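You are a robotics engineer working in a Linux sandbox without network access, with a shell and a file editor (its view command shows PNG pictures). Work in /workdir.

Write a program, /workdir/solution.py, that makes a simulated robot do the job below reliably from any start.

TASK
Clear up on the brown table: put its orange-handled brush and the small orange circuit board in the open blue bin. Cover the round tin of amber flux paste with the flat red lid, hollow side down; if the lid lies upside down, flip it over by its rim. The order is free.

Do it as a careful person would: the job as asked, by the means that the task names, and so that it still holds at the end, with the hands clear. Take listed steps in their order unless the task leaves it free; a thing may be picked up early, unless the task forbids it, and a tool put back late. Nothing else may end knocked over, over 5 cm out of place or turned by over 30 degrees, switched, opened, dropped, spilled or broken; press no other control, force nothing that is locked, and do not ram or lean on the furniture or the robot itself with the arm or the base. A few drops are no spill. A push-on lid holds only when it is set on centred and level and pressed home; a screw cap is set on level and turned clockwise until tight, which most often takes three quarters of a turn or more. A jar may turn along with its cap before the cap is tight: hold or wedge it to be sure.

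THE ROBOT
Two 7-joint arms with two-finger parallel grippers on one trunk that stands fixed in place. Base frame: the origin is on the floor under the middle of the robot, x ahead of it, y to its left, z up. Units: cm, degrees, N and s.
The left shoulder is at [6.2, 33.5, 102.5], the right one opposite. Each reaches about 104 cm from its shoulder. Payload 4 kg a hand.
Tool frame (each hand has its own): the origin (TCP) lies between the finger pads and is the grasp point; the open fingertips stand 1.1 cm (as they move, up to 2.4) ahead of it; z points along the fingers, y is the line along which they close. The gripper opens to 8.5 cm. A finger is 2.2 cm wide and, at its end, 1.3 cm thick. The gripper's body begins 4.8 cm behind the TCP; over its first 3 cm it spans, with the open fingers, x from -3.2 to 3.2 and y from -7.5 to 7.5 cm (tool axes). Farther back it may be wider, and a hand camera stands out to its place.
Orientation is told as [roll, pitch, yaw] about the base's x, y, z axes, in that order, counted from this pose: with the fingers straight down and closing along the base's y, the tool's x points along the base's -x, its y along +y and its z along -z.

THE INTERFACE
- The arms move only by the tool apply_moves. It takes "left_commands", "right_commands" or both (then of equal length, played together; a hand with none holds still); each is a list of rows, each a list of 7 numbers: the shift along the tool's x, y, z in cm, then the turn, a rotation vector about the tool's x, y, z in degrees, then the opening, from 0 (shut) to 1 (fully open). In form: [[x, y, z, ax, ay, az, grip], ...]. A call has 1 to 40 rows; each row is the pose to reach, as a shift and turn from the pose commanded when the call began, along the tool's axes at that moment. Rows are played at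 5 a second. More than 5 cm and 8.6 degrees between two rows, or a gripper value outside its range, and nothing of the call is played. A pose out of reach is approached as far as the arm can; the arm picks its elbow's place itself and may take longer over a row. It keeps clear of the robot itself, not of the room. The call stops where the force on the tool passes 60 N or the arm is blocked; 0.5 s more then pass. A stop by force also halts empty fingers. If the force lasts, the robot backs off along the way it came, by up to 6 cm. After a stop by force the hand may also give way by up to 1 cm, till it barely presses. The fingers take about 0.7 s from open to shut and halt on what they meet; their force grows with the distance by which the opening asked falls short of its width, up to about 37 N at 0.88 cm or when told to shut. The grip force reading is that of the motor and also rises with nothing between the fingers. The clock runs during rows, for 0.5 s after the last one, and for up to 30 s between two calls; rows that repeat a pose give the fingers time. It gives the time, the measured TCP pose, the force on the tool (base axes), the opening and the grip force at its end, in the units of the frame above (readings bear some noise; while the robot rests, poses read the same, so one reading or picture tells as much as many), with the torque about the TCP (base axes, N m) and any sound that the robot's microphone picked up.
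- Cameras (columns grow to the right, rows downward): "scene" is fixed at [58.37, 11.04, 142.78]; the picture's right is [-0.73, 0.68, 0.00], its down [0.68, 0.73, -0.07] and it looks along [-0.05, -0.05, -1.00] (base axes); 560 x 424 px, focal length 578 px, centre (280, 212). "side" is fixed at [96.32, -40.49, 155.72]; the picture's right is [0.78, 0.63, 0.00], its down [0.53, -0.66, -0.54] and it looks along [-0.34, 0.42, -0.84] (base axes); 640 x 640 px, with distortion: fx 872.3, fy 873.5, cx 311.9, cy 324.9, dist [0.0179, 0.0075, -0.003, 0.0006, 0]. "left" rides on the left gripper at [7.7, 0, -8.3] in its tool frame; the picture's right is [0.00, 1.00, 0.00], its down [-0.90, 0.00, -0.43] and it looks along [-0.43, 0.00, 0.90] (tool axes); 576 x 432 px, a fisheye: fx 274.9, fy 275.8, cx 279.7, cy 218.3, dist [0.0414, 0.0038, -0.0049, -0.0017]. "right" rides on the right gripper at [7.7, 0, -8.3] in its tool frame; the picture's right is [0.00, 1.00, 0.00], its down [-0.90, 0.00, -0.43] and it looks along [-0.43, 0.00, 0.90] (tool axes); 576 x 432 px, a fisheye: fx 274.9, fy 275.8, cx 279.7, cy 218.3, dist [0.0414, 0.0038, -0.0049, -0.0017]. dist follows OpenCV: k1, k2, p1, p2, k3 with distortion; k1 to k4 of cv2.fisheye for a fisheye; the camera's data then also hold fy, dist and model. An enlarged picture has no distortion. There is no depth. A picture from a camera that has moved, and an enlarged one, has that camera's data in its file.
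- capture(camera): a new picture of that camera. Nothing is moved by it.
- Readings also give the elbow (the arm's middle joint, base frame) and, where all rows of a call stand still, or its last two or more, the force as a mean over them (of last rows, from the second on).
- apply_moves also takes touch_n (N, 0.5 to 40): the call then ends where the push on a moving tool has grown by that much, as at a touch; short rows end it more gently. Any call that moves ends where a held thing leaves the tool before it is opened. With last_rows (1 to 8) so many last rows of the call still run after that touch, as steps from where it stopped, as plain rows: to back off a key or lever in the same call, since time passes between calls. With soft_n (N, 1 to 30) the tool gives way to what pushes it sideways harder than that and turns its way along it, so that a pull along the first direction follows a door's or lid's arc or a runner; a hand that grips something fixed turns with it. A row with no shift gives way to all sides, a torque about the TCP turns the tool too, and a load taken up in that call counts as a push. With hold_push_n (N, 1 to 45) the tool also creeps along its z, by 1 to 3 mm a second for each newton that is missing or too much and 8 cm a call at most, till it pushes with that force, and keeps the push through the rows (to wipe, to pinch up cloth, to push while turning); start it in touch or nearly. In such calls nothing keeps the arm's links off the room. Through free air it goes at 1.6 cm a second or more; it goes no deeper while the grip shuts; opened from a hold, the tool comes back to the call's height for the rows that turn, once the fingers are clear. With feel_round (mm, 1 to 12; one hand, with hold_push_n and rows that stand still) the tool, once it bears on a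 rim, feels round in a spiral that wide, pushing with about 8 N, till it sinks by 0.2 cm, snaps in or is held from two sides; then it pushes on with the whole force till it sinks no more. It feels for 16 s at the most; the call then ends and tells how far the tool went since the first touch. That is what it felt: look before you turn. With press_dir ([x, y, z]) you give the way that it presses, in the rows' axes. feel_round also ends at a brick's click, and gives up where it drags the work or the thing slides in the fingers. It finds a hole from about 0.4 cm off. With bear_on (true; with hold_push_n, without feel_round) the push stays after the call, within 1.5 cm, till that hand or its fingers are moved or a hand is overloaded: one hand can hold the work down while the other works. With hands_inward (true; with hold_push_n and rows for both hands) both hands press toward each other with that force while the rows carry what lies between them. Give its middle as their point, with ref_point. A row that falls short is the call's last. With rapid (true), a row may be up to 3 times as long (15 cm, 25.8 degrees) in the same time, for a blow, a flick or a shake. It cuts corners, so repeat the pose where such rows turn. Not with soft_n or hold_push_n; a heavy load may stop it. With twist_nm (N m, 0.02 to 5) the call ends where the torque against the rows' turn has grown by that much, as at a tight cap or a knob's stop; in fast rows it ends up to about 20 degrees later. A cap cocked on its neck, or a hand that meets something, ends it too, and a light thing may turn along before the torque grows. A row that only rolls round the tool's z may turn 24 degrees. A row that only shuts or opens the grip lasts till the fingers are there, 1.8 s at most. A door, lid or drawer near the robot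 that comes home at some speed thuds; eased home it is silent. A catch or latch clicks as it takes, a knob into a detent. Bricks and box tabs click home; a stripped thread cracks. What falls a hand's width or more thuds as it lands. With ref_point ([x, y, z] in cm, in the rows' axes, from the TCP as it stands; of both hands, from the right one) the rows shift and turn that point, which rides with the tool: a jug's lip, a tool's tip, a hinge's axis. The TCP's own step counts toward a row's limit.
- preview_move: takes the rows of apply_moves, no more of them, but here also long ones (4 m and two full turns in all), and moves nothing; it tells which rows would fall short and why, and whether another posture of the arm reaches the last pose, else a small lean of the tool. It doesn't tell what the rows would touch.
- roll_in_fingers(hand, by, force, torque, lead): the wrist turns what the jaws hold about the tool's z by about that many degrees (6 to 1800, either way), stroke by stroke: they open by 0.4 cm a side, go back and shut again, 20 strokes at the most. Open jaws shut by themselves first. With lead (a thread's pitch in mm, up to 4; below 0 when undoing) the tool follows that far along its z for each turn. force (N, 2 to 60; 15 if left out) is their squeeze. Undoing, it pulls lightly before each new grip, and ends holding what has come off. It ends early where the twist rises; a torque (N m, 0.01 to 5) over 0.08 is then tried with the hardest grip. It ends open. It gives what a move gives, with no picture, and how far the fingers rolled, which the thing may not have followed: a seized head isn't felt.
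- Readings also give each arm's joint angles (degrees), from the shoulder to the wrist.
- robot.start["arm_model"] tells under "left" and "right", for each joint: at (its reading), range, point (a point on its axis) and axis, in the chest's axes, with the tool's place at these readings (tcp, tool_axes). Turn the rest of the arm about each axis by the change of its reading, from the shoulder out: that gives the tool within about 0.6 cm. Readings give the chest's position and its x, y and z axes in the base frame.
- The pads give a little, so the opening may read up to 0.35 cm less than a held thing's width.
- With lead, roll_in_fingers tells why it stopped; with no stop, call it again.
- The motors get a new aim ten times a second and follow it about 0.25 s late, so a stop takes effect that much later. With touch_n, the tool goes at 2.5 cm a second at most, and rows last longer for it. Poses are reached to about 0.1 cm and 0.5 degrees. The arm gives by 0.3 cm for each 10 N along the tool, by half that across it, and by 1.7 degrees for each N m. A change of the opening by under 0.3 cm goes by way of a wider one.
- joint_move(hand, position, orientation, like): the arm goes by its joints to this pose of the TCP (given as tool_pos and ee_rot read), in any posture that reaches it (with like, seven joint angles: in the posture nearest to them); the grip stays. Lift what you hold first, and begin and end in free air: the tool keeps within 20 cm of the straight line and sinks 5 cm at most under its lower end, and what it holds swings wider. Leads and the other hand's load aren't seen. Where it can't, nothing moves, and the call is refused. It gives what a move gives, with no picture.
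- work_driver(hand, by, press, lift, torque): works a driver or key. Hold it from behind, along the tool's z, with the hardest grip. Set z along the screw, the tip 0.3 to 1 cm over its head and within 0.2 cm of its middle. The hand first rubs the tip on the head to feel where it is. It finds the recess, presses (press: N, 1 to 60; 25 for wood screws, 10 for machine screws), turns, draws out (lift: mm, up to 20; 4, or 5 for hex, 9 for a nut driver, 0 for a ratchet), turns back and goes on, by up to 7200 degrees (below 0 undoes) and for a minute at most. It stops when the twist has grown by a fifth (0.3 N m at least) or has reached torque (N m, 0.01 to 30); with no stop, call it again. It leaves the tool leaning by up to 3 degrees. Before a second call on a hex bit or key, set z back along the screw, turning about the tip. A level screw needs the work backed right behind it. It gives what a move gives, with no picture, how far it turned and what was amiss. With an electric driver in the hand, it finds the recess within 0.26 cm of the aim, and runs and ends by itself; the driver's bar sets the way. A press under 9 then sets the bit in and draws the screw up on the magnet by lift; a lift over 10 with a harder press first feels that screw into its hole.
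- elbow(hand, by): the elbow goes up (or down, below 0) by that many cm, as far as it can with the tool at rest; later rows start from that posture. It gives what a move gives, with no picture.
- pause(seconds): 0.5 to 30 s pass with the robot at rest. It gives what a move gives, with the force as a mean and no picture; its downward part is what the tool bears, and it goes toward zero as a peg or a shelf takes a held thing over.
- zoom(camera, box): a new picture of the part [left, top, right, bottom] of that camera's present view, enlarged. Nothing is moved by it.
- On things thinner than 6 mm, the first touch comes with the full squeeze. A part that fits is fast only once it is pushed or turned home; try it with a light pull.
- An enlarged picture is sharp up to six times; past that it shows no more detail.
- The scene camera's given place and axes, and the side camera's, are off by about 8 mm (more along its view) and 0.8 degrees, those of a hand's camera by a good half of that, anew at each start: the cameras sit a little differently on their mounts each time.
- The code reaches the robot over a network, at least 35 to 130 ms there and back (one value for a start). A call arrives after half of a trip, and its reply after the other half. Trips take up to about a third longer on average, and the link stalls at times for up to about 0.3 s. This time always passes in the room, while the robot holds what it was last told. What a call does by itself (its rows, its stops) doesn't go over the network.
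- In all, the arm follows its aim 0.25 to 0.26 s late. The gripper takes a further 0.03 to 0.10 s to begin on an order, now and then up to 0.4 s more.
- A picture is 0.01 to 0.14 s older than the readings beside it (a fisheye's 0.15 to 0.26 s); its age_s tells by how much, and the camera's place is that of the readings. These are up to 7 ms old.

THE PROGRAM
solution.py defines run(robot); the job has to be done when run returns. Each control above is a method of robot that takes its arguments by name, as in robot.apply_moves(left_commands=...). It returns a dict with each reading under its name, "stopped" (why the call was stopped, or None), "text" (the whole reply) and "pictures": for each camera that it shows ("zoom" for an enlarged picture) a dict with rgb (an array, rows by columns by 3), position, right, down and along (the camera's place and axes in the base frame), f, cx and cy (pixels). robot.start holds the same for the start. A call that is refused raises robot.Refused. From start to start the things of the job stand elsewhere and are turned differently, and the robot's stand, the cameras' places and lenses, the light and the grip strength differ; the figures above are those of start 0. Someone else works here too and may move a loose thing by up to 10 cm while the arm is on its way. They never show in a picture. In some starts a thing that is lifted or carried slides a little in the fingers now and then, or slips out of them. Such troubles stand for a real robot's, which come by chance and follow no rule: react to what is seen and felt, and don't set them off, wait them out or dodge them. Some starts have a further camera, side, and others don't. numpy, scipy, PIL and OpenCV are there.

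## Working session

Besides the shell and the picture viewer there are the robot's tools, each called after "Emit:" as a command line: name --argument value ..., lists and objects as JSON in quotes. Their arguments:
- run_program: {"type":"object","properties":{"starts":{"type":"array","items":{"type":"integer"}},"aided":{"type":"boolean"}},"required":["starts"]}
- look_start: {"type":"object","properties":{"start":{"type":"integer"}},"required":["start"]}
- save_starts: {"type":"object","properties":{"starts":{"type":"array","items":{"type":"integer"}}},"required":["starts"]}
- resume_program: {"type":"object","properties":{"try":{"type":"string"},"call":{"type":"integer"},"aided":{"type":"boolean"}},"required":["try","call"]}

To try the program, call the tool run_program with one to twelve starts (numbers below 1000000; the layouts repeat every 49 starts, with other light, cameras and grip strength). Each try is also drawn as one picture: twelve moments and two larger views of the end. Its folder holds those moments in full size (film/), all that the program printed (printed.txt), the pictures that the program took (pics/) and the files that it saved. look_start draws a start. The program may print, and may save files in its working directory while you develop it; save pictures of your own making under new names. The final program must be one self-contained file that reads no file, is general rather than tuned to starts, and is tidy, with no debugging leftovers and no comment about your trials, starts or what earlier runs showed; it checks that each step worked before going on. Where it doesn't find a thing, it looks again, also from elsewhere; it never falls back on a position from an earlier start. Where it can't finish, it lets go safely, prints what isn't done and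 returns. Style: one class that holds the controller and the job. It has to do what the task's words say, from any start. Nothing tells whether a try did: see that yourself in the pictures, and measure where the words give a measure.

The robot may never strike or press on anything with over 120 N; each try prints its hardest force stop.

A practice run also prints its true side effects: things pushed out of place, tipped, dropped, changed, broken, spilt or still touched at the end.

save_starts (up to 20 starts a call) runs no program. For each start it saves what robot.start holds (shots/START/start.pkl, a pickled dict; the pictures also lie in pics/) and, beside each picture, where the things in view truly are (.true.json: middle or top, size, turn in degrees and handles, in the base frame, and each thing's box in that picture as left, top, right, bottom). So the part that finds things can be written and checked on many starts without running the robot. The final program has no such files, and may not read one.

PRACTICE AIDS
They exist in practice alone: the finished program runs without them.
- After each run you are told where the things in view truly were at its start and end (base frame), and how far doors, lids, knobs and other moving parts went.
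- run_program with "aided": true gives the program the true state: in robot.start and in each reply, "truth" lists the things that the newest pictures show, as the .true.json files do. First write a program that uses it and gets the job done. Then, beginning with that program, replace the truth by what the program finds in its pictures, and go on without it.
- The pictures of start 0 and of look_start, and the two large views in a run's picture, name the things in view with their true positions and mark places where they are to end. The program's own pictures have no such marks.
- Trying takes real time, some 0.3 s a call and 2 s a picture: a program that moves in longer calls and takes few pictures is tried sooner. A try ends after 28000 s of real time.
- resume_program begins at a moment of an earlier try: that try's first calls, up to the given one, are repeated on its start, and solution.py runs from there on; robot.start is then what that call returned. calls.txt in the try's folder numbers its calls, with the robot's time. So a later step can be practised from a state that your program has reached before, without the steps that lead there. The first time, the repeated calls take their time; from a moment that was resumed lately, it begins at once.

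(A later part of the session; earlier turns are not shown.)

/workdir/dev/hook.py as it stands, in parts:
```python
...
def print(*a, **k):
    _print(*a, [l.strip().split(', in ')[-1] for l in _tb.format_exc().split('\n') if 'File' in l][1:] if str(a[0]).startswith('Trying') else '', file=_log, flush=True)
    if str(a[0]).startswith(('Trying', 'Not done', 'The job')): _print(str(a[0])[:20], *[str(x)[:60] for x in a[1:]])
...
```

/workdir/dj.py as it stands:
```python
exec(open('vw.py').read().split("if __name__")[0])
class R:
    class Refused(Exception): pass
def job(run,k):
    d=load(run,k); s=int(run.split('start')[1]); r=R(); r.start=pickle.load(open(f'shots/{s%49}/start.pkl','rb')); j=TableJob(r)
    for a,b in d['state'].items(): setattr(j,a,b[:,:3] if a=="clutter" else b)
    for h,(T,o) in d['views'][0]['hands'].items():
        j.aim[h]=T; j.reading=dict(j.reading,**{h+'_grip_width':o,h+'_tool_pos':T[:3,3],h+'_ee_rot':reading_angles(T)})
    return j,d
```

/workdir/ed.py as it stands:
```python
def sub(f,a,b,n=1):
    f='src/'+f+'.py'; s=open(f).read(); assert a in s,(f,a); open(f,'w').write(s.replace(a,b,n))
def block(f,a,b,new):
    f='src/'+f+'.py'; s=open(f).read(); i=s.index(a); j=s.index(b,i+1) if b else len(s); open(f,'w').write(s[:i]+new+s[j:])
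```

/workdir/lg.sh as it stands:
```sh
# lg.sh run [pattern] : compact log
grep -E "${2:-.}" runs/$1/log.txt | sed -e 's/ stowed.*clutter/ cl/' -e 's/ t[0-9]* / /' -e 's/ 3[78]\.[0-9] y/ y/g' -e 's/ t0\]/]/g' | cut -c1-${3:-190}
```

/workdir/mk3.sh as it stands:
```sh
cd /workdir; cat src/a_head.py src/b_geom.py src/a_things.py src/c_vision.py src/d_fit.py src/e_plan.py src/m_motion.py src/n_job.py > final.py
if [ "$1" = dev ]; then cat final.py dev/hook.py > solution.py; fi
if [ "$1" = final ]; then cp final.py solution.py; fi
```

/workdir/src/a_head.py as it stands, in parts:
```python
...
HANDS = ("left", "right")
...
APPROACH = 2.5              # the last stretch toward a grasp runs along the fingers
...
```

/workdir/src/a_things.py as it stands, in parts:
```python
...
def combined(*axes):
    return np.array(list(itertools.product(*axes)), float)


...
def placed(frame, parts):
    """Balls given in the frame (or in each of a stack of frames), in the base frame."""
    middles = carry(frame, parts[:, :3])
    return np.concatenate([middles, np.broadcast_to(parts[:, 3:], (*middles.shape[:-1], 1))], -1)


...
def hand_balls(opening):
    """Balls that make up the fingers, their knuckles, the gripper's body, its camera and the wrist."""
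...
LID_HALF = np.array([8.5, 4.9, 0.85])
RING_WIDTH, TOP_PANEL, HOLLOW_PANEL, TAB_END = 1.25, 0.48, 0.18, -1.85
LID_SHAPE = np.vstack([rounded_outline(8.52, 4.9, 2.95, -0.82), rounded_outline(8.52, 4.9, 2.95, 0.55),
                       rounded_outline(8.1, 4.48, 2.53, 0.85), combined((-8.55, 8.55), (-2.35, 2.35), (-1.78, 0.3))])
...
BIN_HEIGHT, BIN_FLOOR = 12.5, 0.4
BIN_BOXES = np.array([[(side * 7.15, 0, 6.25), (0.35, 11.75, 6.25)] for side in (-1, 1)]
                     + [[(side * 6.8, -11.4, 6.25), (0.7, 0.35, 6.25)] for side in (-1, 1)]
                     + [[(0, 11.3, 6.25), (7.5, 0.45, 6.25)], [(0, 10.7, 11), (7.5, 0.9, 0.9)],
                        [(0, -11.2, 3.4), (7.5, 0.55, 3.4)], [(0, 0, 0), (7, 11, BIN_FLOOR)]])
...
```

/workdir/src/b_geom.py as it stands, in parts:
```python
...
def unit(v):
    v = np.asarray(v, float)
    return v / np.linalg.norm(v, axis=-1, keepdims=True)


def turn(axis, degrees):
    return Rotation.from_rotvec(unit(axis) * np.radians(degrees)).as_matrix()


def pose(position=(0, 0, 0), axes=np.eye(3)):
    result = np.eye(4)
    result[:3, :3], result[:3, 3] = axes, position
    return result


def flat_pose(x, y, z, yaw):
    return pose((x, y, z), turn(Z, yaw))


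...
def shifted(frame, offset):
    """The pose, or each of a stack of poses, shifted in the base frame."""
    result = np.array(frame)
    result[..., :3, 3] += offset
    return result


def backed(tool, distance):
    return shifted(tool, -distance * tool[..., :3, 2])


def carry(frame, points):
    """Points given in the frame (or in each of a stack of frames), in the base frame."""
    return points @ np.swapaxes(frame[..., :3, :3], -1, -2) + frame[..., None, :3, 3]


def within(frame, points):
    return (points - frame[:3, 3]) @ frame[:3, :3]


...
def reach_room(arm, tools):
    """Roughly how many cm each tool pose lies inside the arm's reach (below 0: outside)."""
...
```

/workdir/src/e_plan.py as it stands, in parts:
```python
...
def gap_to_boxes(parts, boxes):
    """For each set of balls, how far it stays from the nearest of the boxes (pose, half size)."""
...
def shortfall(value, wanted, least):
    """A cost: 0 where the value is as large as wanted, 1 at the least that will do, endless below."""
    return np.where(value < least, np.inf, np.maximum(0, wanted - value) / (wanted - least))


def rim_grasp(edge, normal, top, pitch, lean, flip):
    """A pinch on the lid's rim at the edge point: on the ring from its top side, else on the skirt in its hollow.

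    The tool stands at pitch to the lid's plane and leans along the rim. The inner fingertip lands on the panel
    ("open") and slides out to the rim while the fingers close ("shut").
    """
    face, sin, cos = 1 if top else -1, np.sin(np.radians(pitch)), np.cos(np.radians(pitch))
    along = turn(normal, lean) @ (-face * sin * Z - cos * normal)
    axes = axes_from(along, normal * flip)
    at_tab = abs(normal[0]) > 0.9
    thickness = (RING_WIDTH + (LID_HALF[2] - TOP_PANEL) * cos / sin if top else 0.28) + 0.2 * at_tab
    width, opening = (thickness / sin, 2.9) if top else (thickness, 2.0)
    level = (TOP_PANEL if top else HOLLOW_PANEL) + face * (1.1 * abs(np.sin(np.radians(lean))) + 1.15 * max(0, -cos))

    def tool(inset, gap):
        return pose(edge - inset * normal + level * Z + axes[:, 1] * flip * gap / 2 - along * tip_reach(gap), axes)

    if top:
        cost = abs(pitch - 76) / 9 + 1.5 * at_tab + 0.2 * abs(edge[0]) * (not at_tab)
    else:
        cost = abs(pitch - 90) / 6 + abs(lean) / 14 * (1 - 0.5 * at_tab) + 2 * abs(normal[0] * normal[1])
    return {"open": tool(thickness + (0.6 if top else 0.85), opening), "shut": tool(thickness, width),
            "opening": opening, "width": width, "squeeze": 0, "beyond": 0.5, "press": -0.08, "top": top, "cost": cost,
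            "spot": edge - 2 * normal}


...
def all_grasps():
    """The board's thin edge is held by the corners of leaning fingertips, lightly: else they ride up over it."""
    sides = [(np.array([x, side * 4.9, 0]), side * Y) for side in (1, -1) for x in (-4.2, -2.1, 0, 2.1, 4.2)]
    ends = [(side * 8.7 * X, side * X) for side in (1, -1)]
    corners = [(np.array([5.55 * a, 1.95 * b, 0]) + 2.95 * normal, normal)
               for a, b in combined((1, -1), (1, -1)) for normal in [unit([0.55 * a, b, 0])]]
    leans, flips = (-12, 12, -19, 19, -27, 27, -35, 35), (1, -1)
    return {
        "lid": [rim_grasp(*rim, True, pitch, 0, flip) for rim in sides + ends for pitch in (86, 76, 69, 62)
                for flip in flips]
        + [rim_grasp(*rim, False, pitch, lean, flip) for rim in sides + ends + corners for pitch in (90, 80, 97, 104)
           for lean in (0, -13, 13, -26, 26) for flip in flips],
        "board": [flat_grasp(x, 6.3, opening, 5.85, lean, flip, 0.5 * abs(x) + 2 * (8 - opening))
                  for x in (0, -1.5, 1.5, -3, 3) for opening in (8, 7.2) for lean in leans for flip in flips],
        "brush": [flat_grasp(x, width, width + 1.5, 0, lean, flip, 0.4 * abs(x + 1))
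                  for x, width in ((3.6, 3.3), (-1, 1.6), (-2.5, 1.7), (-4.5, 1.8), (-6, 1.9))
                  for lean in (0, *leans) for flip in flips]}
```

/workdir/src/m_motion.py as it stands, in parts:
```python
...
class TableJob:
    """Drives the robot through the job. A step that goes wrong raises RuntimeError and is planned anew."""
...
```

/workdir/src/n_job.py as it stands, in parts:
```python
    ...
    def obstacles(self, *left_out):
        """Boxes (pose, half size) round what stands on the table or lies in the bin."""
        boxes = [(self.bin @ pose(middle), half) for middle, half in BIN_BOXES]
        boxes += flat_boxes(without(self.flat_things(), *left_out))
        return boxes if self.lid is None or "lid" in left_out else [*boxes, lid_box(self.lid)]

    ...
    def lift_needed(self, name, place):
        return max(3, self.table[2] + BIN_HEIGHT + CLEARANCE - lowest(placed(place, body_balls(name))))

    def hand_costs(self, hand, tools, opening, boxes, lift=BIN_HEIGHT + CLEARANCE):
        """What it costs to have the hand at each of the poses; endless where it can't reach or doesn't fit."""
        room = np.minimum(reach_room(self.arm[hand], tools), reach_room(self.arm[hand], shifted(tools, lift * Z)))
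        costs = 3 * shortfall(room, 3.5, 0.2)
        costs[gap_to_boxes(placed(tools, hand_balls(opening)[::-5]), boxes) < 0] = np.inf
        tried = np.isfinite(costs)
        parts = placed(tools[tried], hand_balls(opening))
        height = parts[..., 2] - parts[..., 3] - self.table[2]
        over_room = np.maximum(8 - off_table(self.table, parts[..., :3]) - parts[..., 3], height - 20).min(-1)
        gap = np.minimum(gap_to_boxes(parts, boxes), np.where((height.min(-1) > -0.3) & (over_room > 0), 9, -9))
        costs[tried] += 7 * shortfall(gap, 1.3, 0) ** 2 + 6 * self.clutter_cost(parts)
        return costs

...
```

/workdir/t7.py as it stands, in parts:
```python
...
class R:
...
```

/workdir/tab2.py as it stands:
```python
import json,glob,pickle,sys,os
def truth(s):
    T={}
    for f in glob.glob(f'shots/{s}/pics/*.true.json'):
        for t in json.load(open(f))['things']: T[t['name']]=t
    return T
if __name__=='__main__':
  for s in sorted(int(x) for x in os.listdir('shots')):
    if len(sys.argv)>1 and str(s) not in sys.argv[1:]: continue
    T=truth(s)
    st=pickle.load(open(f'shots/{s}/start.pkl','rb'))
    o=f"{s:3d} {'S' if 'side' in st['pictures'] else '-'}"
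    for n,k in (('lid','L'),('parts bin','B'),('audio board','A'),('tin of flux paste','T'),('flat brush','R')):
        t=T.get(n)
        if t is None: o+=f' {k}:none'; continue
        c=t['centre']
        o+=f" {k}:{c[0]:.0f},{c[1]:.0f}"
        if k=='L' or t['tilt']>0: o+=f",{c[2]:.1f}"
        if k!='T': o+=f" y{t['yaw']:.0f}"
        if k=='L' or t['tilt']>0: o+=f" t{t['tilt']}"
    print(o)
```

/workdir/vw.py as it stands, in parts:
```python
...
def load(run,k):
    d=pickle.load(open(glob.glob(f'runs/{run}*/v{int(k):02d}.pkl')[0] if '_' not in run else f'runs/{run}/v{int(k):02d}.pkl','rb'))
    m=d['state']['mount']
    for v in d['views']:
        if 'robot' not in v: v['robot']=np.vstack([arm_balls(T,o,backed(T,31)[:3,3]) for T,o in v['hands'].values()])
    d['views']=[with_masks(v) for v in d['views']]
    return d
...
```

```bash
cd /workdir && for s in 248 254 256; do echo == $s; sh lg.sh 035_start$s 'pinch|felt|stop|Trying|survey|load' 190; done
```

```text
== 248
#21 survey v3 bin[67.1 21.5 y81](e-0.01,0.06) lid[63.4 18.5 46.4 y81 t56](e-0.09,0.03,-0.08 t55) board[59.1 -7.5 y171](e-0.05,0.10) brush[54.1 2.8 y15](e0.05,0.10) tin[69.5 -2.6 y0](e-0.05,0
#30 pinch left tool [63.0 15.7 54.8 y-8 t139] in thing [-8.51  0.    2.61] [ 0.24  0.   -0.97] LOOSE 
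#34   felt [-0.01 -0.06 -0.07] w 1.32 
#39 load v5 True moved 0.46 cm 2.5 deg [63.6 19.9 61.5 y85 t56] (e0.21,0.29,0.09 t55) w 1.32 
#48 load v7 True moved 0.17 cm 2.4 deg [69.4 -2.6 54.8 y-61 t2] (e-0.14,-0.10,0.08 t3) w 1.32 
#66 survey v10 bi lid[69.4 -2.2 40.0 y-61 t3](e-0.10,0.03,0.15 t0) bo br cl 119 
#75 pinch left tool [49.8 1.6 40.3 y-164 t180] in thing [-4.5   0.    2.39] [ 0.  0. -1.]  
#79   felt [ 0.    0.   -0.17] w 1.96 
   #81 stop: stopped in row 8 (left hand): the held thing left the tool; the commanded pose is now the  
Trying again: the brush has left the fingers ['begin_next', 'fetch', 'fetch', 'lift_out', 'must_move', 'must_move', 'move', 'play', 'play', 'lose_load']
#91 survey v14 bi li bo brush[52.9 3.7 y14](e-0.05,0.00) cl 110 
#100 pinch left tool [51.9 3.6 40.4 y14 t180] in thing [-1.   0.   2.4] [ 0.  0. -1.]  
#104   felt [ 0.   0.  -0.2] w 1.52 
#129 survey v19 bi li bo cl 117 
#138 pinch left tool [58.7 -7.5 39.5 y-9 t168] in thing [0.37 0.   1.98] [-0.21  0.   -0.98]  
#142   felt [ 0.05 -0.01 -0.22] w 6.26 
   #143 stop: stopped in row 4 (left hand): the held thing left the tool; the commanded pose is now the  
Trying again: the board has left the fingers ['begin_next', 'fetch', 'fetch', 'lift_out', 'must_move', 'must_move', 'move', 'play', 'play', 'lose_load']
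#154 survey v23 bi li bo cl 116 
#163 pinch left tool [60.1 -7.6 39.5 y-9 t168] in thing [-1.13  0.    1.98] [-0.21  0.   -0.98]  
#167   felt [ 0.03 -0.01 -0.16] w 6.22 
#192 survey v28 bi li cl 122 
== 254
#21 survey v3 bin[64.6 16.7 y-99](e-0.06,0.02) lid[58.2 13.5 46.6 y81 t61](e-0.16,0.04,-0.06 t61) board[39.5 11.6 y57](e0.05,-0.05) brush[49.1 -2.2 y17](e0.05,0.05) tin[70.2 -4.7 y0](e0.05,0
#30 pinch left tool [58.0 12.0 55.2 y-9 t123] in thing [-8.13  0.    2.82] [ 0.07  0.   -1.  ] LOOSE 
#34   felt [-0.   -0.03 -0.02] w 1.21 
   #36 stop: stopped in row 12 (left hand): the held thing left the tool; the commanded pose is now the 
Trying again: the lid has left the fingers ['begin_next', 'fetch', 'fetch', 'lift_out', 'must_move', 'must_move', 'move', 'play', 'play', 'lose_load']
#46 survey v6 bi lid[60.1 21.5 46.1 y80 t118](e-0.02,0.05,-0.21 t118) bo br ti cl 119 
#53 pinch left tool [59.4 23.4 54.7 y147 t115] in thing [ 8.46 -1.05 -2.45] [-0.    0.44  0.9 ]  
#57   felt [ 0.12  0.15 -0.09] w 0.41 
#62 load v8 True moved 0.19 cm 0.2 deg [60.0 20.9 60.7 y79 t117] (e0.02,0.01,-0.03 t117) w 0.36 
#76 load v10 True moved 0.81 cm 4.9 deg [54.0 -4.4 58.2 y158 t95] (e0.03,-0.03,-0.03 t95) w 0.36 
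#77 pinch right tool [47.9 -5.0 61.2 y158 t98] in thing [ 4.2  -4.81  2.64] [ 0.    0.24 -0.97]  
#81   felt [ 0.07  0.16 -0.03] w 1.30 
#89 load v11 True moved 0.02 cm 0.6 deg [54.1 -4.3 58.1 y159 t95] (e0.03,-0.08,-0.06 t95) w 1.30 
#95 load v12 True moved 0.89 cm 7.5 deg [69.8 -4.5 55.6 y-106 t7] (e-0.41,0.30,0.32 t9) w 1.21 
#103 load v14 True moved 0.12 cm 1.4 deg [70.0 -4.7 54.8 y-107 t1] (e-0.41,0.33,0.32 t2) w 1.21 
#121 survey v17 bi lid[70.5 -5.1 39.9 y71 t2](e-0.16,0.04,0.14 t0) bo br cl 122 
#130 pinch left tool [38.0 9.3 39.5 y-123 t168] in thing [-2.63  0.    1.98] [-0.21  0.   -0.98]  
#134   felt [-0.02 -0.03 -0.14] w 6.28 
   #138 stop: stopped in row 13 (left hand): the held thing left the tool; the commanded pose is now the 
Trying again: the board has left the fingers ['deliver', 'travel', 'travel', 'move', 'play', 'play', 'lose_load']
#147 survey v21 bi li br board[46.1 14.3 y118](e-0.05,-0.05) cl 131 
#157 pinch left tool [52.5 -1.3 40.2 y17 t180] in thing [3.6 0.  2.3] [ 0.  0. -1.]  
#161   felt [ 0.    0.   -0.21] w 3.40 
   #170 stop: stopped in row 11 (left hand): the held thing left the tool; the commanded pose is now the 
Trying again: the brush has left the fingers ['deliver', 'lower', 'lower', 'move', 'play', 'play', 'lose_load']
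#181 survey v26 bi li bo cl 121 
#190 pinch left tool [45.0 16.7 39.8 y118 t168] in thing [2.63 0.   1.98] [ 0.21  0.   -0.98]  
#194   felt [-0.02  0.04 -0.21] w 6.28 
#216 survey v31 bi li cl 115 
== 256
#21 survey v3 bin[54.3 15.8 y-69](e-0.08,-0.01) lid[59.9 13.4 46.8 y88 t60](e0.09,0.04,-0.18 t60) board[55.0 -7.5 y1](e-0.05,-0.05) brush[49.1 -2.3 y17](e0.05,-0.05) tin[71.4 -12.5 y0](e0.15
#32 pinch left tool [59.0 10.6 55.3 y-165 t140] in thing [-8.76  0.    2.41] [ 0.36  0.   -0.93] LOOSE 
#36   felt [ 0.03 -0.05 -0.07] w 1.29 
   #38 stop: stopped in row 12 (left hand): the held thing left the tool; the commanded pose is now the 
Trying again: the lid has left the fingers ['begin_next', 'fetch', 'fetch', 'lift_out', 'must_move', 'must_move', 'move', 'play', 'play', 'lose_load']
#48 survey v6 bi lid[59.3 18.4 44.9 y103 t135](e0.05,0.06,-0.17 t135) bo br ti cl 97 
#56 pinch left tool [58.1 21.4 53.9 y-166 t131] in thing [ 8.46 -0.54 -2.4 ] [-0.    0.22  0.97]  
#60   felt [-0.09  0.41 -0.37] w 0.34 
#65 load v8 True moved 1.05 cm 3.9 deg [57.1 19.4 59.5 y106 t132] (e0.00,0.05,0.16 t131) w 0.28 
#79 load v10 True moved 0.57 cm 1.8 deg [54.2 3.5 62.8 y158 t104] (e0.07,-0.12,-0.10 t104) w 0.28 
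#80 pinch right tool [48.6 1.4 63.2 y-22 t91] in thing [ 2.1  -5.3   2.21] [ 0.    0.47 -0.88]  
#84   felt [ 0.18  0.42 -0.01] w 1.53 
#92 load v11 True moved 1.32 cm 17.2 deg [54.4 2.6 62.5 y159 t95] (e0.15,-0.18,-0.08 t94) w 1.23 
#98 load v12 True moved 0.19 cm 1.3 deg [71.3 -12.4 54.7 y-84 t1] (e0.02,0.00,0.10 t1) w 1.23 
#117 survey v15 bi lid[71.4 -12.3 39.7 y96 t2](e0.02,-0.01,0.11 t2) bo br cl 84 
#130 pinch right tool [45.9 -3.3 40.5 y16 t161] in thing [-3.28  0.    2.62] [ 0.33  0.   -0.95]  
#134   felt [ 0.06  0.02 -0.18] w 1.74 
#158 survey v20 bi li bo cl 83 
#171 pinch right tool [56.3 -7.5 39.5 y1 t168] in thing [1.13 0.   1.98] [ 0.21  0.   -0.98]  
#175   felt [ 0.03  0.   -0.16] w 6.23 
#199 survey v25 bi li cl 103 
```

```bash
cd /workdir && cat > t24.py <<'EOF'
exec(open('dj.py').read())
j,d=job(sys.argv[1],int(sys.argv[2])); place=j.lid; boxes=j.obstacles('lid'); lift=j.lift_needed('lid',place)
out=[]
for hand in HANDS:
  for g in j.grasps['lid']:
    if g['top']!=(place[2,2]>0): continue
    T=place@g['open']; 
    room=[min(reach_room(j.arm[hand],backed(T,b)),reach_room(j.arm[hand],shifted(backed(T,b),lift*Z))) for b in (0,APPROACH)]
    P=[placed(backed(T,b),hand_balls(g['opening'])) for b in (0,APPROACH)]
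    gap=[gap_to_boxes(p,boxes) for p in P]
    worst=P[int(np.argmin(gap))]; k=np.argmin(gap_to_boxes(worst[:,None],boxes))
    out.append((min(min(room)-0.2,min(gap)),hand,np.round(room,1),np.round(gap,2),g['shut'][:3,3].round(1),g['shut'][:3,2].round(2),hand_balls(g['opening'])[k].round(1),round(g['cost'],1)))
for o in sorted(out,key=lambda o:-o[0])[:14]: print('%.2f'%o[0],*o[1:])
print(np.round(np.linalg.inv(j.bin)@place,2))
EOF
python3 t24.py 035_start276 20; python3 t24.py 035_start276 11 | head -5; H=420 C=3 python3 vw.py 035_start276:4 035_start276:20
```

```text
-0.05 left [3.1 4.6] [-0.05  0.33] [ 3.7 -4.2 -2.6] [ 0.22 -0.24  0.95] [ 0.6  3.5 -2.8  1. ] 3.3
-0.05 left [3.1 4.6] [-0.05  0.33] [ 3.7 -4.2 -2.6] [ 0.22 -0.24  0.95] [-0.6 -3.5 -2.8  1. ] 3.3
-0.39 left [ 8.1 10.2] [-0.39 -0.15] [ 3.2 -4.2 -2.7] [ 0.43 -0.24  0.87] [-0.6 -3.5 -2.8  1. ] 4.2
-0.48 left [3.6 4.5] [-0.48  0.67] [-4.2  4.2 -2.4] [0.   0.24 0.97] [-3.8 -1.  -9.8  2. ] 2.3
-0.54 left [1.7 2.6] [-0.54  0.1 ] [-2.1  4.2 -2.4] [0.   0.24 0.97] [ 0.6  3.5 -2.8  1. ] 2.3
-0.62 left [5.  6.5] [-0.62 -0.24] [ 1.6 -4.2 -2.6] [ 0.22 -0.24  0.95] [-0.6 -3.5 -2.8  1. ] 3.3
-0.66 left [3.  4.7] [-0.66  0.39] [ 6.2 -4.2 -2.6] [ 0.31 -0.11  0.95] [-3.8 -1.  -9.8  2. ] 4.1
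-0.67 left [4.3 5.3] [-0.67 -0.32] [-4.2  4.5 -2.3] [0.   0.12 0.99] [ 0.6  3.5 -2.8  1. ] 1.2
-0.71 left [3.1 4.6] [-0.71 -0.62] [ 3.7 -4.5 -2.5] [ 0.22 -0.12  0.97] [-0.6 -3.5 -2.8  1. ] 2.1
-0.72 left [6.1 7.5] [-0.72  0.06] [-0.5  4.2 -2.6] [0.22 0.24 0.95] [ 0.6  3.5 -2.8  1. ] 3.3
-0.82 left [0.5 1.5] [-0.82 -0.3 ] [ 0.  -4.2 -2.4] [ 0.   -0.24  0.97] [ 0.6  3.5 -2.8  1. ] 2.3
-0.82 left [0.5 1.5] [-0.82 -0.3 ] [ 0.  -4.2 -2.4] [ 0.   -0.24  0.97] [-0.6 -3.5 -2.8  1. ] 2.3
-0.93 left [ 9.1 11. ] [-0.93 -0.41] [ 1.1  4.2 -2.7] [0.43 0.24 0.87] [ 0.6  3.5 -2.8  1. ] 4.2
-0.94 left [0.1 1.7] [-0.94 -0.76] [ 7.9  0.5 -2.7] [ 0.24 -0.22  0.95] [ 0.   0.  -8.6  3.8] 2.8
[[-0.27 -0.96 -0.02 -0.29]
 [-0.96  0.27  0.01  0.82]
 [-0.01  0.03 -1.    0.78]
 [ 0.    0.    0.    1.  ]]
-0.13 left [3.3 4.2] [-0.13  1.03] [-4.2  4.2 -2.4] [0.   0.24 0.97] [-3.8  1.  -9.8  2. ] 2.3
-0.13 left [1.4 2.3] [-0.13  0.41] [-2.1  4.2 -2.4] [0.   0.24 0.97] [ 0.6  3.5 -2.8  1. ] 2.3
-0.26 left [2.8 4.3] [-0.26  0.19] [ 3.7 -4.2 -2.6] [ 0.22 -0.24  0.95] [ 0.6  3.5 -2.8  1. ] 3.3
-0.26 left [2.8 4.3] [-0.26  0.19] [ 3.7 -4.2 -2.6] [ 0.22 -0.24  0.95] [-0.6 -3.5 -2.8  1. ] 3.3
-0.35 left [5.8 7.2] [-0.35  0.36] [-0.5  4.2 -2.6] [0.22 0.24 0.95] [ 0.6  3.5 -2.8  1. ] 3.3
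```

View /workdir/v1.png

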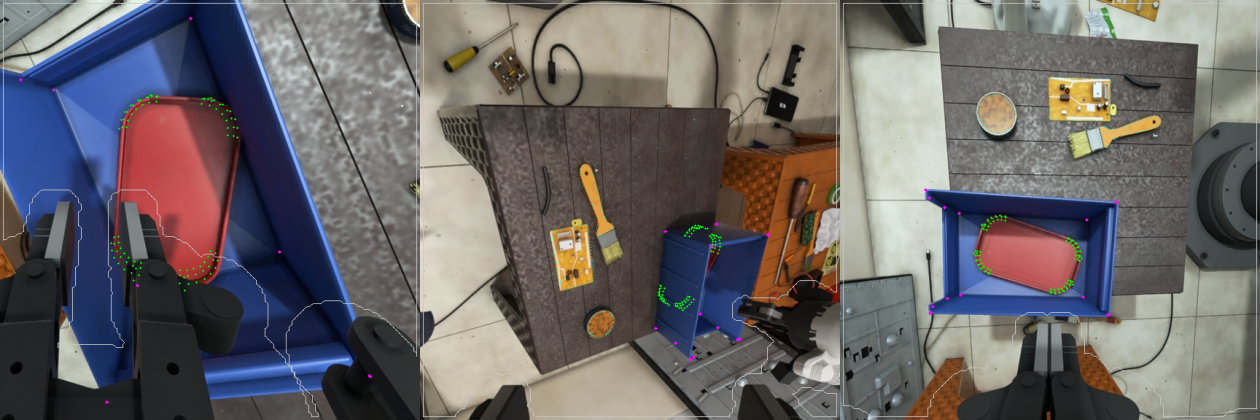

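```bash
cd /workdir && cat t7.py; cat > t25.py <<'EOF'
exec(open('dj.py').read())
import json,glob
rng=np.random.default_rng(1)
def mk(s):
    r=R(); r.start=pickle.load(open(f'shots/{s}/start.pkl','rb')); j=TableJob(r); tr={}
    for f in glob.glob(f'shots/{s}/**/*.true.json',recursive=True):
        t=json.load(open(f)); t=t if isinstance(t,list) else t.get('things',t)
        for x in t: tr[x['name']]=x
    b=tr['parts bin']; j.bin=flat_pose(*b['centre'][:2],38,b['yaw']); br=tr['flat brush']['centre']; j.table=np.array([br[0]+7.5,br[1]+4,38]); return j
def best(j,place):
    boxes=j.obstacles('lid'); G=[g for g in j.grasps['lid'] if g['top']==(place[2,2]>0)]; out=np.inf
    for op in {g['opening'] for g in G}:
        T=place@np.array([g['open'] for g in G if g['opening']==op]); c0=np.array([g['cost'] for g in G if g['opening']==op])
        out=min(out,*[(c0+np.maximum(*[j.hand_costs(h,backed(T,b),op,boxes,14) for b in (0,APPROACH)])).min() for h in HANDS])
    return out
def sample_lid(j,top):
    while True:
        P=flat_pose(rng.uniform(-2,2),rng.uniform(-3,3),BIN_FLOOR-TAB_END,90+rng.uniform(-35,35))
        if not top: P=P@pose((LID_HALF[2]+TAB_END)*Z,turn(X,180))
        q=carry(P,LID_SHAPE)
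        if np.abs(q[:,0]).max()<6.75 and np.abs(q[:,1]).max()<10.6: return j.bin@P
if __name__=='__main__':
  for s in (0,14,31,3,9,11,17,18,21,22,23,24,28,32,36,37,38,40,42):
    j=mk(s); print(s,j.bin[:2,3],round(np.degrees(np.arctan2(j.bin[1,0],j.bin[0,0]))),*['%s %d/12'%('top' if top else 'hollow',sum(np.isfinite(best(j,sample_lid(j,top))) for _ in range(12))) for top in (0,1)],flush=True)
EOF
python3 t25.py
```

```text
import sys,pickle,time,numpy as np,os
os.system('sh mk3.sh x')
exec(open('final.py').read())
from tab2 import truth
np.set_printoptions(precision=1,suppress=True,linewidth=200)
class R:
    class Refused(Exception): pass
def world(s):
    r=R(); r.start=pickle.load(open(f'shots/{s}/start.pkl','rb')); j=TableJob(r); T=truth(s)
    b=np.array(T['flat brush']['centre']); j.table=np.array([b[0]+6.8,b[1]+6.4,38.])
    t=T['parts bin']; j.bin=flat_pose(*t['centre'][:2],38,t['yaw'])
    for n,k,o in (('tin','tin of flux paste',0),('board','audio board',90),('brush','flat brush',0)):
        if k in T: j.things[n]=flat_pose(*T[k]['centre'][:2],38,T[k]['yaw']+o)
    t=T['lid']; best=None
    for a in range(0,360,10):
        Rm=turn([np.cos(np.radians(a)),np.sin(np.radians(a)),0],t['tilt'] if t['tilt']<90 else 180-t['tilt'])
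        for y in range(0,180,2) :
            A=Rm@turn(Z,y)@(np.eye(3) if t['tilt']<90 else turn(X,180))
            if abs((np.degrees(np.arctan2(A[1,0],A[0,0]))-t['yaw']+90)%180-90)>1.5: continue
            P=pose(t['centre'],A); p=carry(P,LID_SHAPE[:-8])[:,2]; pp=placed(P,body_balls('lid'))
            e=abs(p.min()-t['foot_top_z'][0])+abs(p.max()-t['foot_top_z'][1])+3*abs(gap_to_boxes(pp,[(j.bin@pose(m),h) for m,h in BIN_BOXES]))*(t['centre'][2]>42)-(A[1,2]>0)*(30<t['tilt']<150)
            if best is None or e<best[0]: best=(e,P)
    j.lid=best[1]; j.clutter=np.array([[b[0]+.4+dx,b[1]-3.9+dy,38.3] for dx in(-.4,.4) for dy in (-.7,0,.7)])
    return j
def desc(p):
    c,h,g,put=p
    return f"{c:.1f} {h[0]} {'T' if g['top'] else 'H'}{g['cost']:.1f}"+('' if put is None else f" put{put[0]:.1f}{'' if put[2] else ' SPARE'}")
if __name__=='__main__':
  for s in map(int,sys.argv[1:]) if len(sys.argv)>1 else range(49):
    j=world(s); o=[]; t0=time.time()
    for step in range(6):
        if not j.undone(): break
        got=[]; j.fetch=lambda n,p: got.extend((n,p)); j.drag=lambda n: got.extend((n+' DRAG',[])); j.begin_next(); name,plans=got
        if not plans: o.append(name+' NONE'); break
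        c,h,g,put=plans[0]; o.append(name+' '+desc(plans[0]))
        if put is None:
            j.aim[h]=shifted(j.lid@g['shut'],Z*17); j.load=dict(name='lid',hand=h,grasp=g,place=np.linalg.inv(g['shut']),origin=None); j.lid=None; j.reading=dict(j.reading,**{h+'_grip_width':.3})
            hs=j.handovers(); j.load=None
            if not hs: o.append('HANDOVER NONE'); break
            put=hs[0][3]; o.append(f"ho{hs[0][0]:.1f} g{hs[0][2]['cost']:.1f} put{put[0]:.1f}{'' if put[2] else ' SPARE'}")
        if name=='lid':
            j.lid=put[1]
            if put[2]: j.covered_tin=j.things.pop('tin')
            elif j.covered_tin is not None: j.things['tin']=j.covered_tin; j.covered_tin=None
        elif put[2]: j.stowed[name]=np.linalg.inv(j.bin)@put[1]; j.things.pop(name)
        else: j.things[name]=put[1]
    print(s,' | '.join(o),f'{time.time()-t0:.0f}s',flush=True)
0 [66.4 21.8] -102 hollow 11/12 top 0/12
14 [63.2 16.7] -116 hollow 11/12 top 0/12
31 [70.  17.9] 87 hollow 6/12 top 0/12
3 [67.1 21.4] 81 hollow 8/12 top 0/12
9 [64.7 16.7] -99 hollow 8/12 top 0/12
11 [54.4 15.8] -69 hollow 10/12 top 0/12
17 [65.6 15.3] -92 hollow 8/12 top 0/12
18 [61.5  5.9] 89 hollow 4/12 top 0/12
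21 [58.3 16.5] -107 hollow 9/12 top 0/12
22 [62.3 20. ] 69 hollow 8/12 top 0/12
23 [63.4 11.4] -82 hollow 12/12 top 0/12
24 [55.4 18.9] 93 hollow 9/12 top 0/12
28 [64.3 21.4] 74 hollow 10/12 top 0/12
32 [61.2 11.2] 64 hollow 8/12 top 0/12
36 [67.2 18.5] 87 hollow 7/12 top 0/12
37 [58.  16.8] 69 hollow 11/12 top 0/12
38 [58.5 14.1] -76 hollow 11/12 top 0/12
40 [55.7 17.3] 76 hollow 10/12 top 0/12
42 [63.4 16.5] 98 hollow 8/12 top 0/12
```

```bash
cd /workdir && cat > t26.py <<'EOF'
exec(open('t25.py').read().split("if __name__")[0])
boxes=[(pose(m),h) for m,h in BIN_BOXES]
sides = [(np.array([x, side * 4.9, 0]), side * Y) for side in (1, -1) for x in (-4.2, 4.2)]
ends = [(side * 8.7 * X, side * X) for side in (1, -1)]
corners = [(np.array([5.55 * a, 1.95 * b, 0]) + 2.95 * n, n) for a, b in combined((1, -1), (1, -1)) for ang in (30,45,61,75) for n in [np.array([a*np.cos(np.radians(ang)), b*np.sin(np.radians(ang)), 0])]]
for top in (1,0):
  G=[dict(rim_grasp(*rim,top,p,l,f),d=(rim[0].round(1),p,l,f)) for rim in sides+ends+corners for p in ((86,76) if top else (90,104)) for l in ((0,-6,6) if top else (0,-13,13)) for f in (1,-1)]
  T=np.array([g['open'] for g in G]); H=hand_balls(G[0]['opening']); res=[]
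  for yaw in (90,100,110,120):
    P0=flat_pose(0,0,BIN_FLOOR-TAB_END,yaw)
    if not top: P0=P0@pose((LID_HALF[2]+TAB_END)*Z,turn(X,180))
    q=carry(P0,LID_SHAPE); rx,ry=6.75-np.abs(q[:,0]).max(),10.6-np.abs(q[:,1]).max()
    if rx<0: continue
    for x,y in combined((-rx,0,rx),(-ry,0,ry)):
        P=shifted(P0,[x,y,0]); gap=np.minimum(*[gap_to_boxes(placed(backed(P@T,b),H),boxes[:-1]) for b in (0,APPROACH)]); k=gap.argmax()
        res.append((gap[k],yaw,round(x,1),round(y,1),G[k]['d'],(gap>0).sum()))
  print('top',top)
  for r in sorted(res,key=lambda r:-r[0])[:12]: print('%.2f'%r[0],*r[1:])
  print('worst',['%.2f'%r[0] for r in sorted(res,key=lambda r:r[0])[:8]])
EOF
python3 t26.py
```

```text
top 1
0.76 90 1.8 2.0 (array([-7.6,  4. ,  0. ]), 86, -6, -1) 7
0.76 90 -1.8 2.0 (array([-7.6, -4. ,  0. ]), 86, 6, 1) 7
0.44 100 0.9 1.8 (array([-7. ,  4.5,  0. ]), 86, -6, 1) 4
0.32 110 0.1 1.8 (array([-6.3,  4.8,  0. ]), 86, -6, 1) 5
0.26 110 -0.1 1.8 (array([-7. ,  4.5,  0. ]), 86, 0, 1) 5
0.26 110 0.0 1.8 (array([-7. ,  4.5,  0. ]), 86, 0, 1) 5
0.05 90 0.0 2.0 (array([-8.1,  3.4,  0. ]), 86, -6, -1) 2
0.03 100 0.0 1.8 (array([-7.6,  4. ,  0. ]), 86, 0, 1) 2
-0.04 90 -1.8 -2.0 (array([ 7.6, -4. ,  0. ]), 86, 0, 1) 0
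-0.04 90 1.8 -2.0 (array([7.6, 4. , 0. ]), 86, 0, 1) 0
-0.06 100 -0.9 -1.8 (array([ 7. , -4.5,  0. ]), 86, 0, 1) 0
-0.11 110 -0.1 -1.8 (array([ 6.3, -4.8,  0. ]), 86, 0, 1) 0
worst ['-0.92', '-0.68', '-0.65', '-0.58', '-0.49', '-0.26', '-0.25', '-0.23']
top 0
1.16 90 -1.8 2.0 (array([-6.3,  4.8,  0. ]), 104, 13, 1) 23
1.16 90 1.8 2.0 (array([-6.3, -4.8,  0. ]), 104, -13, -1) 23
1.14 110 0.1 0.0 (array([-4.2, -4.9,  0. ]), 104, -13, -1) 9
1.14 110 0.1 1.8 (array([-4.2, -4.9,  0. ]), 104, -13, -1) 10
1.08 90 1.8 0.0 (array([-6.3, -4.8,  0. ]), 104, -13, 1) 21
1.08 90 -1.8 0.0 (array([-6.3,  4.8,  0. ]), 104, 13, 1) 21
1.06 110 0.0 0.0 (array([-4.2, -4.9,  0. ]), 104, -13, -1) 9
1.06 110 0.0 1.8 (array([-4.2, -4.9,  0. ]), 104, -13, -1) 10
0.99 110 -0.1 0.0 (array([-4.2, -4.9,  0. ]), 104, -13, -1) 9
0.99 110 -0.1 1.8 (array([-4.2, -4.9,  0. ]), 104, -13, -1) 10
0.98 100 0.9 1.8 (array([-6.3, -4.8,  0. ]), 104, -13, -1) 14
0.93 90 0.0 2.0 (array([-7.6,  4. ,  0. ]), 104, 13, 1) 4
worst ['-0.06', '-0.05', '0.21', '0.36', '0.49', '0.58', '0.65', '0.66']
```

```bash
cd /workdir && cat > e7.py <<'EOF'
from ed import *
sub('e_plan','''    at_tab = abs(normal[0]) > 0.9
    thickness = (RING_WIDTH + (LID_HALF[2] - TOP_PANEL) * cos / sin if top else 0.28) + 0.2 * at_tab
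''','''    at_tab, at_corner = abs(normal[0]) > 0.9, 0 < abs(normal[0]) < 0.9
    ring = RING_WIDTH + (LID_HALF[2] - TOP_PANEL) * cos / sin + 0.35 * at_corner
    thickness = (ring if top else 0.28) + 0.2 * at_tab
''')
sub('e_plan','''(thickness / sin, 2.9) if top else''','''(thickness / sin, 2.9 + 0.1 * at_corner) if top else''')
sub('e_plan','''+ 1.5 * at_tab + 0.2 * abs(edge[0]) * (not at_tab)''','''+ 1.5 * at_tab + 0.2 * abs(edge[0]) * (not at_tab) + (8 + abs(lean) / 3) * at_corner''')
sub('e_plan','''               for a, b in combined((1, -1), (1, -1)) for normal in [unit([0.55 * a, b, 0])]]''',
'''               for a, b, slant in combined((1, -1), (1, -1), (0.27, 0.55, 1.1)) for normal in [unit([slant * a, b, 0])]]''')
sub('e_plan','''                for flip in flips]
        + [rim_grasp(*rim, False''','''                for flip in flips]
        + [rim_grasp(*rim, True, pitch, lean, flip) for rim in corners for pitch in (86, 79) for lean in (0, -6, 6)
           for flip in flips]
        + [rim_grasp(*rim, False''')
sub('n_job','''        costs[gap_to_boxes(placed(tools, hand_balls(opening)[::-5]), boxes) < 0] = np.inf''','''        least = -0.08 * min(self.troubles, 3)       # the models are a little larger than the things
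        costs[gap_to_boxes(placed(tools, hand_balls(opening)[::-5]), boxes) < least] = np.inf''')
sub('n_job','''7 * shortfall(gap, 1.3, 0) ** 2''','''7 * shortfall(gap, 1.3, least) ** 2''')
EOF
cp -r src src_035; python3 e7.py && sh mk3.sh x && cat > t27.py <<'EOF'
exec(open('t25.py').read().split("if __name__")[0])
def dragged(j,P):
    q=within(j.bin,carry(P,LID_SHAPE)); return min(best(j,shifted(P,j.bin[:3,:3]@[x,y,0])) for x in (-6.7-q[:,0].min(),0,6.7-q[:,0].max()) for y in (-10.5-q[:,1].min(),0,10.5-q[:,1].max()))
for s in map(int,sys.argv[1:]):
    j=mk(s); o=[]
    for top in (0,1):
        L=[sample_lid(j,top) for _ in range(8)]; j.troubles=0; a=[np.isfinite(best(j,P)) for P in L]; j.troubles=3; b=[x or np.isfinite(best(j,P)) for x,P in zip(a,L)]
        c=[x or np.isfinite(dragged(j,P)) for x,P in zip(b,L)]; o.append((int(sum(a)),int(sum(b)),int(sum(c))))
    print(s,j.bin[:2,3],round(np.degrees(np.arctan2(j.bin[1,0],j.bin[0,0]))),o,flush=True)
EOF
python3 t27.py 0 14 31 3 9 11 17 18 21 22 > o1.txt & python3 t27.py 23 24 28 32 36 37 38 40 42 1 > o2.txt; wait; cat o1.txt o2.txt
```

```text
0 [66.4 21.8] -102 [(8, 8, 8), (1, 3, 8)]
14 [63.2 16.7] -116 [(7, 8, 8), (1, 1, 8)]
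31 [70.  17.9] 87 [(4, 6, 8), (0, 0, 8)]
3 [67.1 21.4] 81 [(6, 8, 8), (0, 0, 8)]
9 [64.7 16.7] -99 [(8, 8, 8), (1, 3, 8)]
11 [54.4 15.8] -69 [(7, 8, 8), (1, 1, 8)]
17 [65.6 15.3] -92 [(6, 7, 8), (2, 2, 8)]
18 [61.5  5.9] 89 [(7, 8, 8), (0, 1, 8)]
21 [58.3 16.5] -107 [(8, 8, 8), (1, 3, 8)]
22 [62.3 20. ] 69 [(5, 6, 8), (1, 3, 8)]
23 [63.4 11.4] -82 [(8, 8, 8), (1, 3, 8)]
24 [55.4 18.9] 93 [(7, 8, 8), (1, 1, 8)]
28 [64.3 21.4] 74 [(7, 8, 8), (0, 0, 8)]
32 [61.2 11.2] 64 [(7, 8, 8), (0, 1, 8)]
36 [67.2 18.5] 87 [(5, 8, 8), (0, 1, 8)]
37 [58.  16.8] 69 [(7, 8, 8), (1, 1, 8)]
38 [58.5 14.1] -76 [(6, 7, 8), (2, 2, 8)]
40 [55.7 17.3] 76 [(7, 8, 8), (1, 4, 8)]
42 [63.4 16.5] 98 [(7, 8, 8), (0, 1, 8)]
1 [66.8 10.4] -176 [(5, 7, 8), (1, 4, 8)]
```

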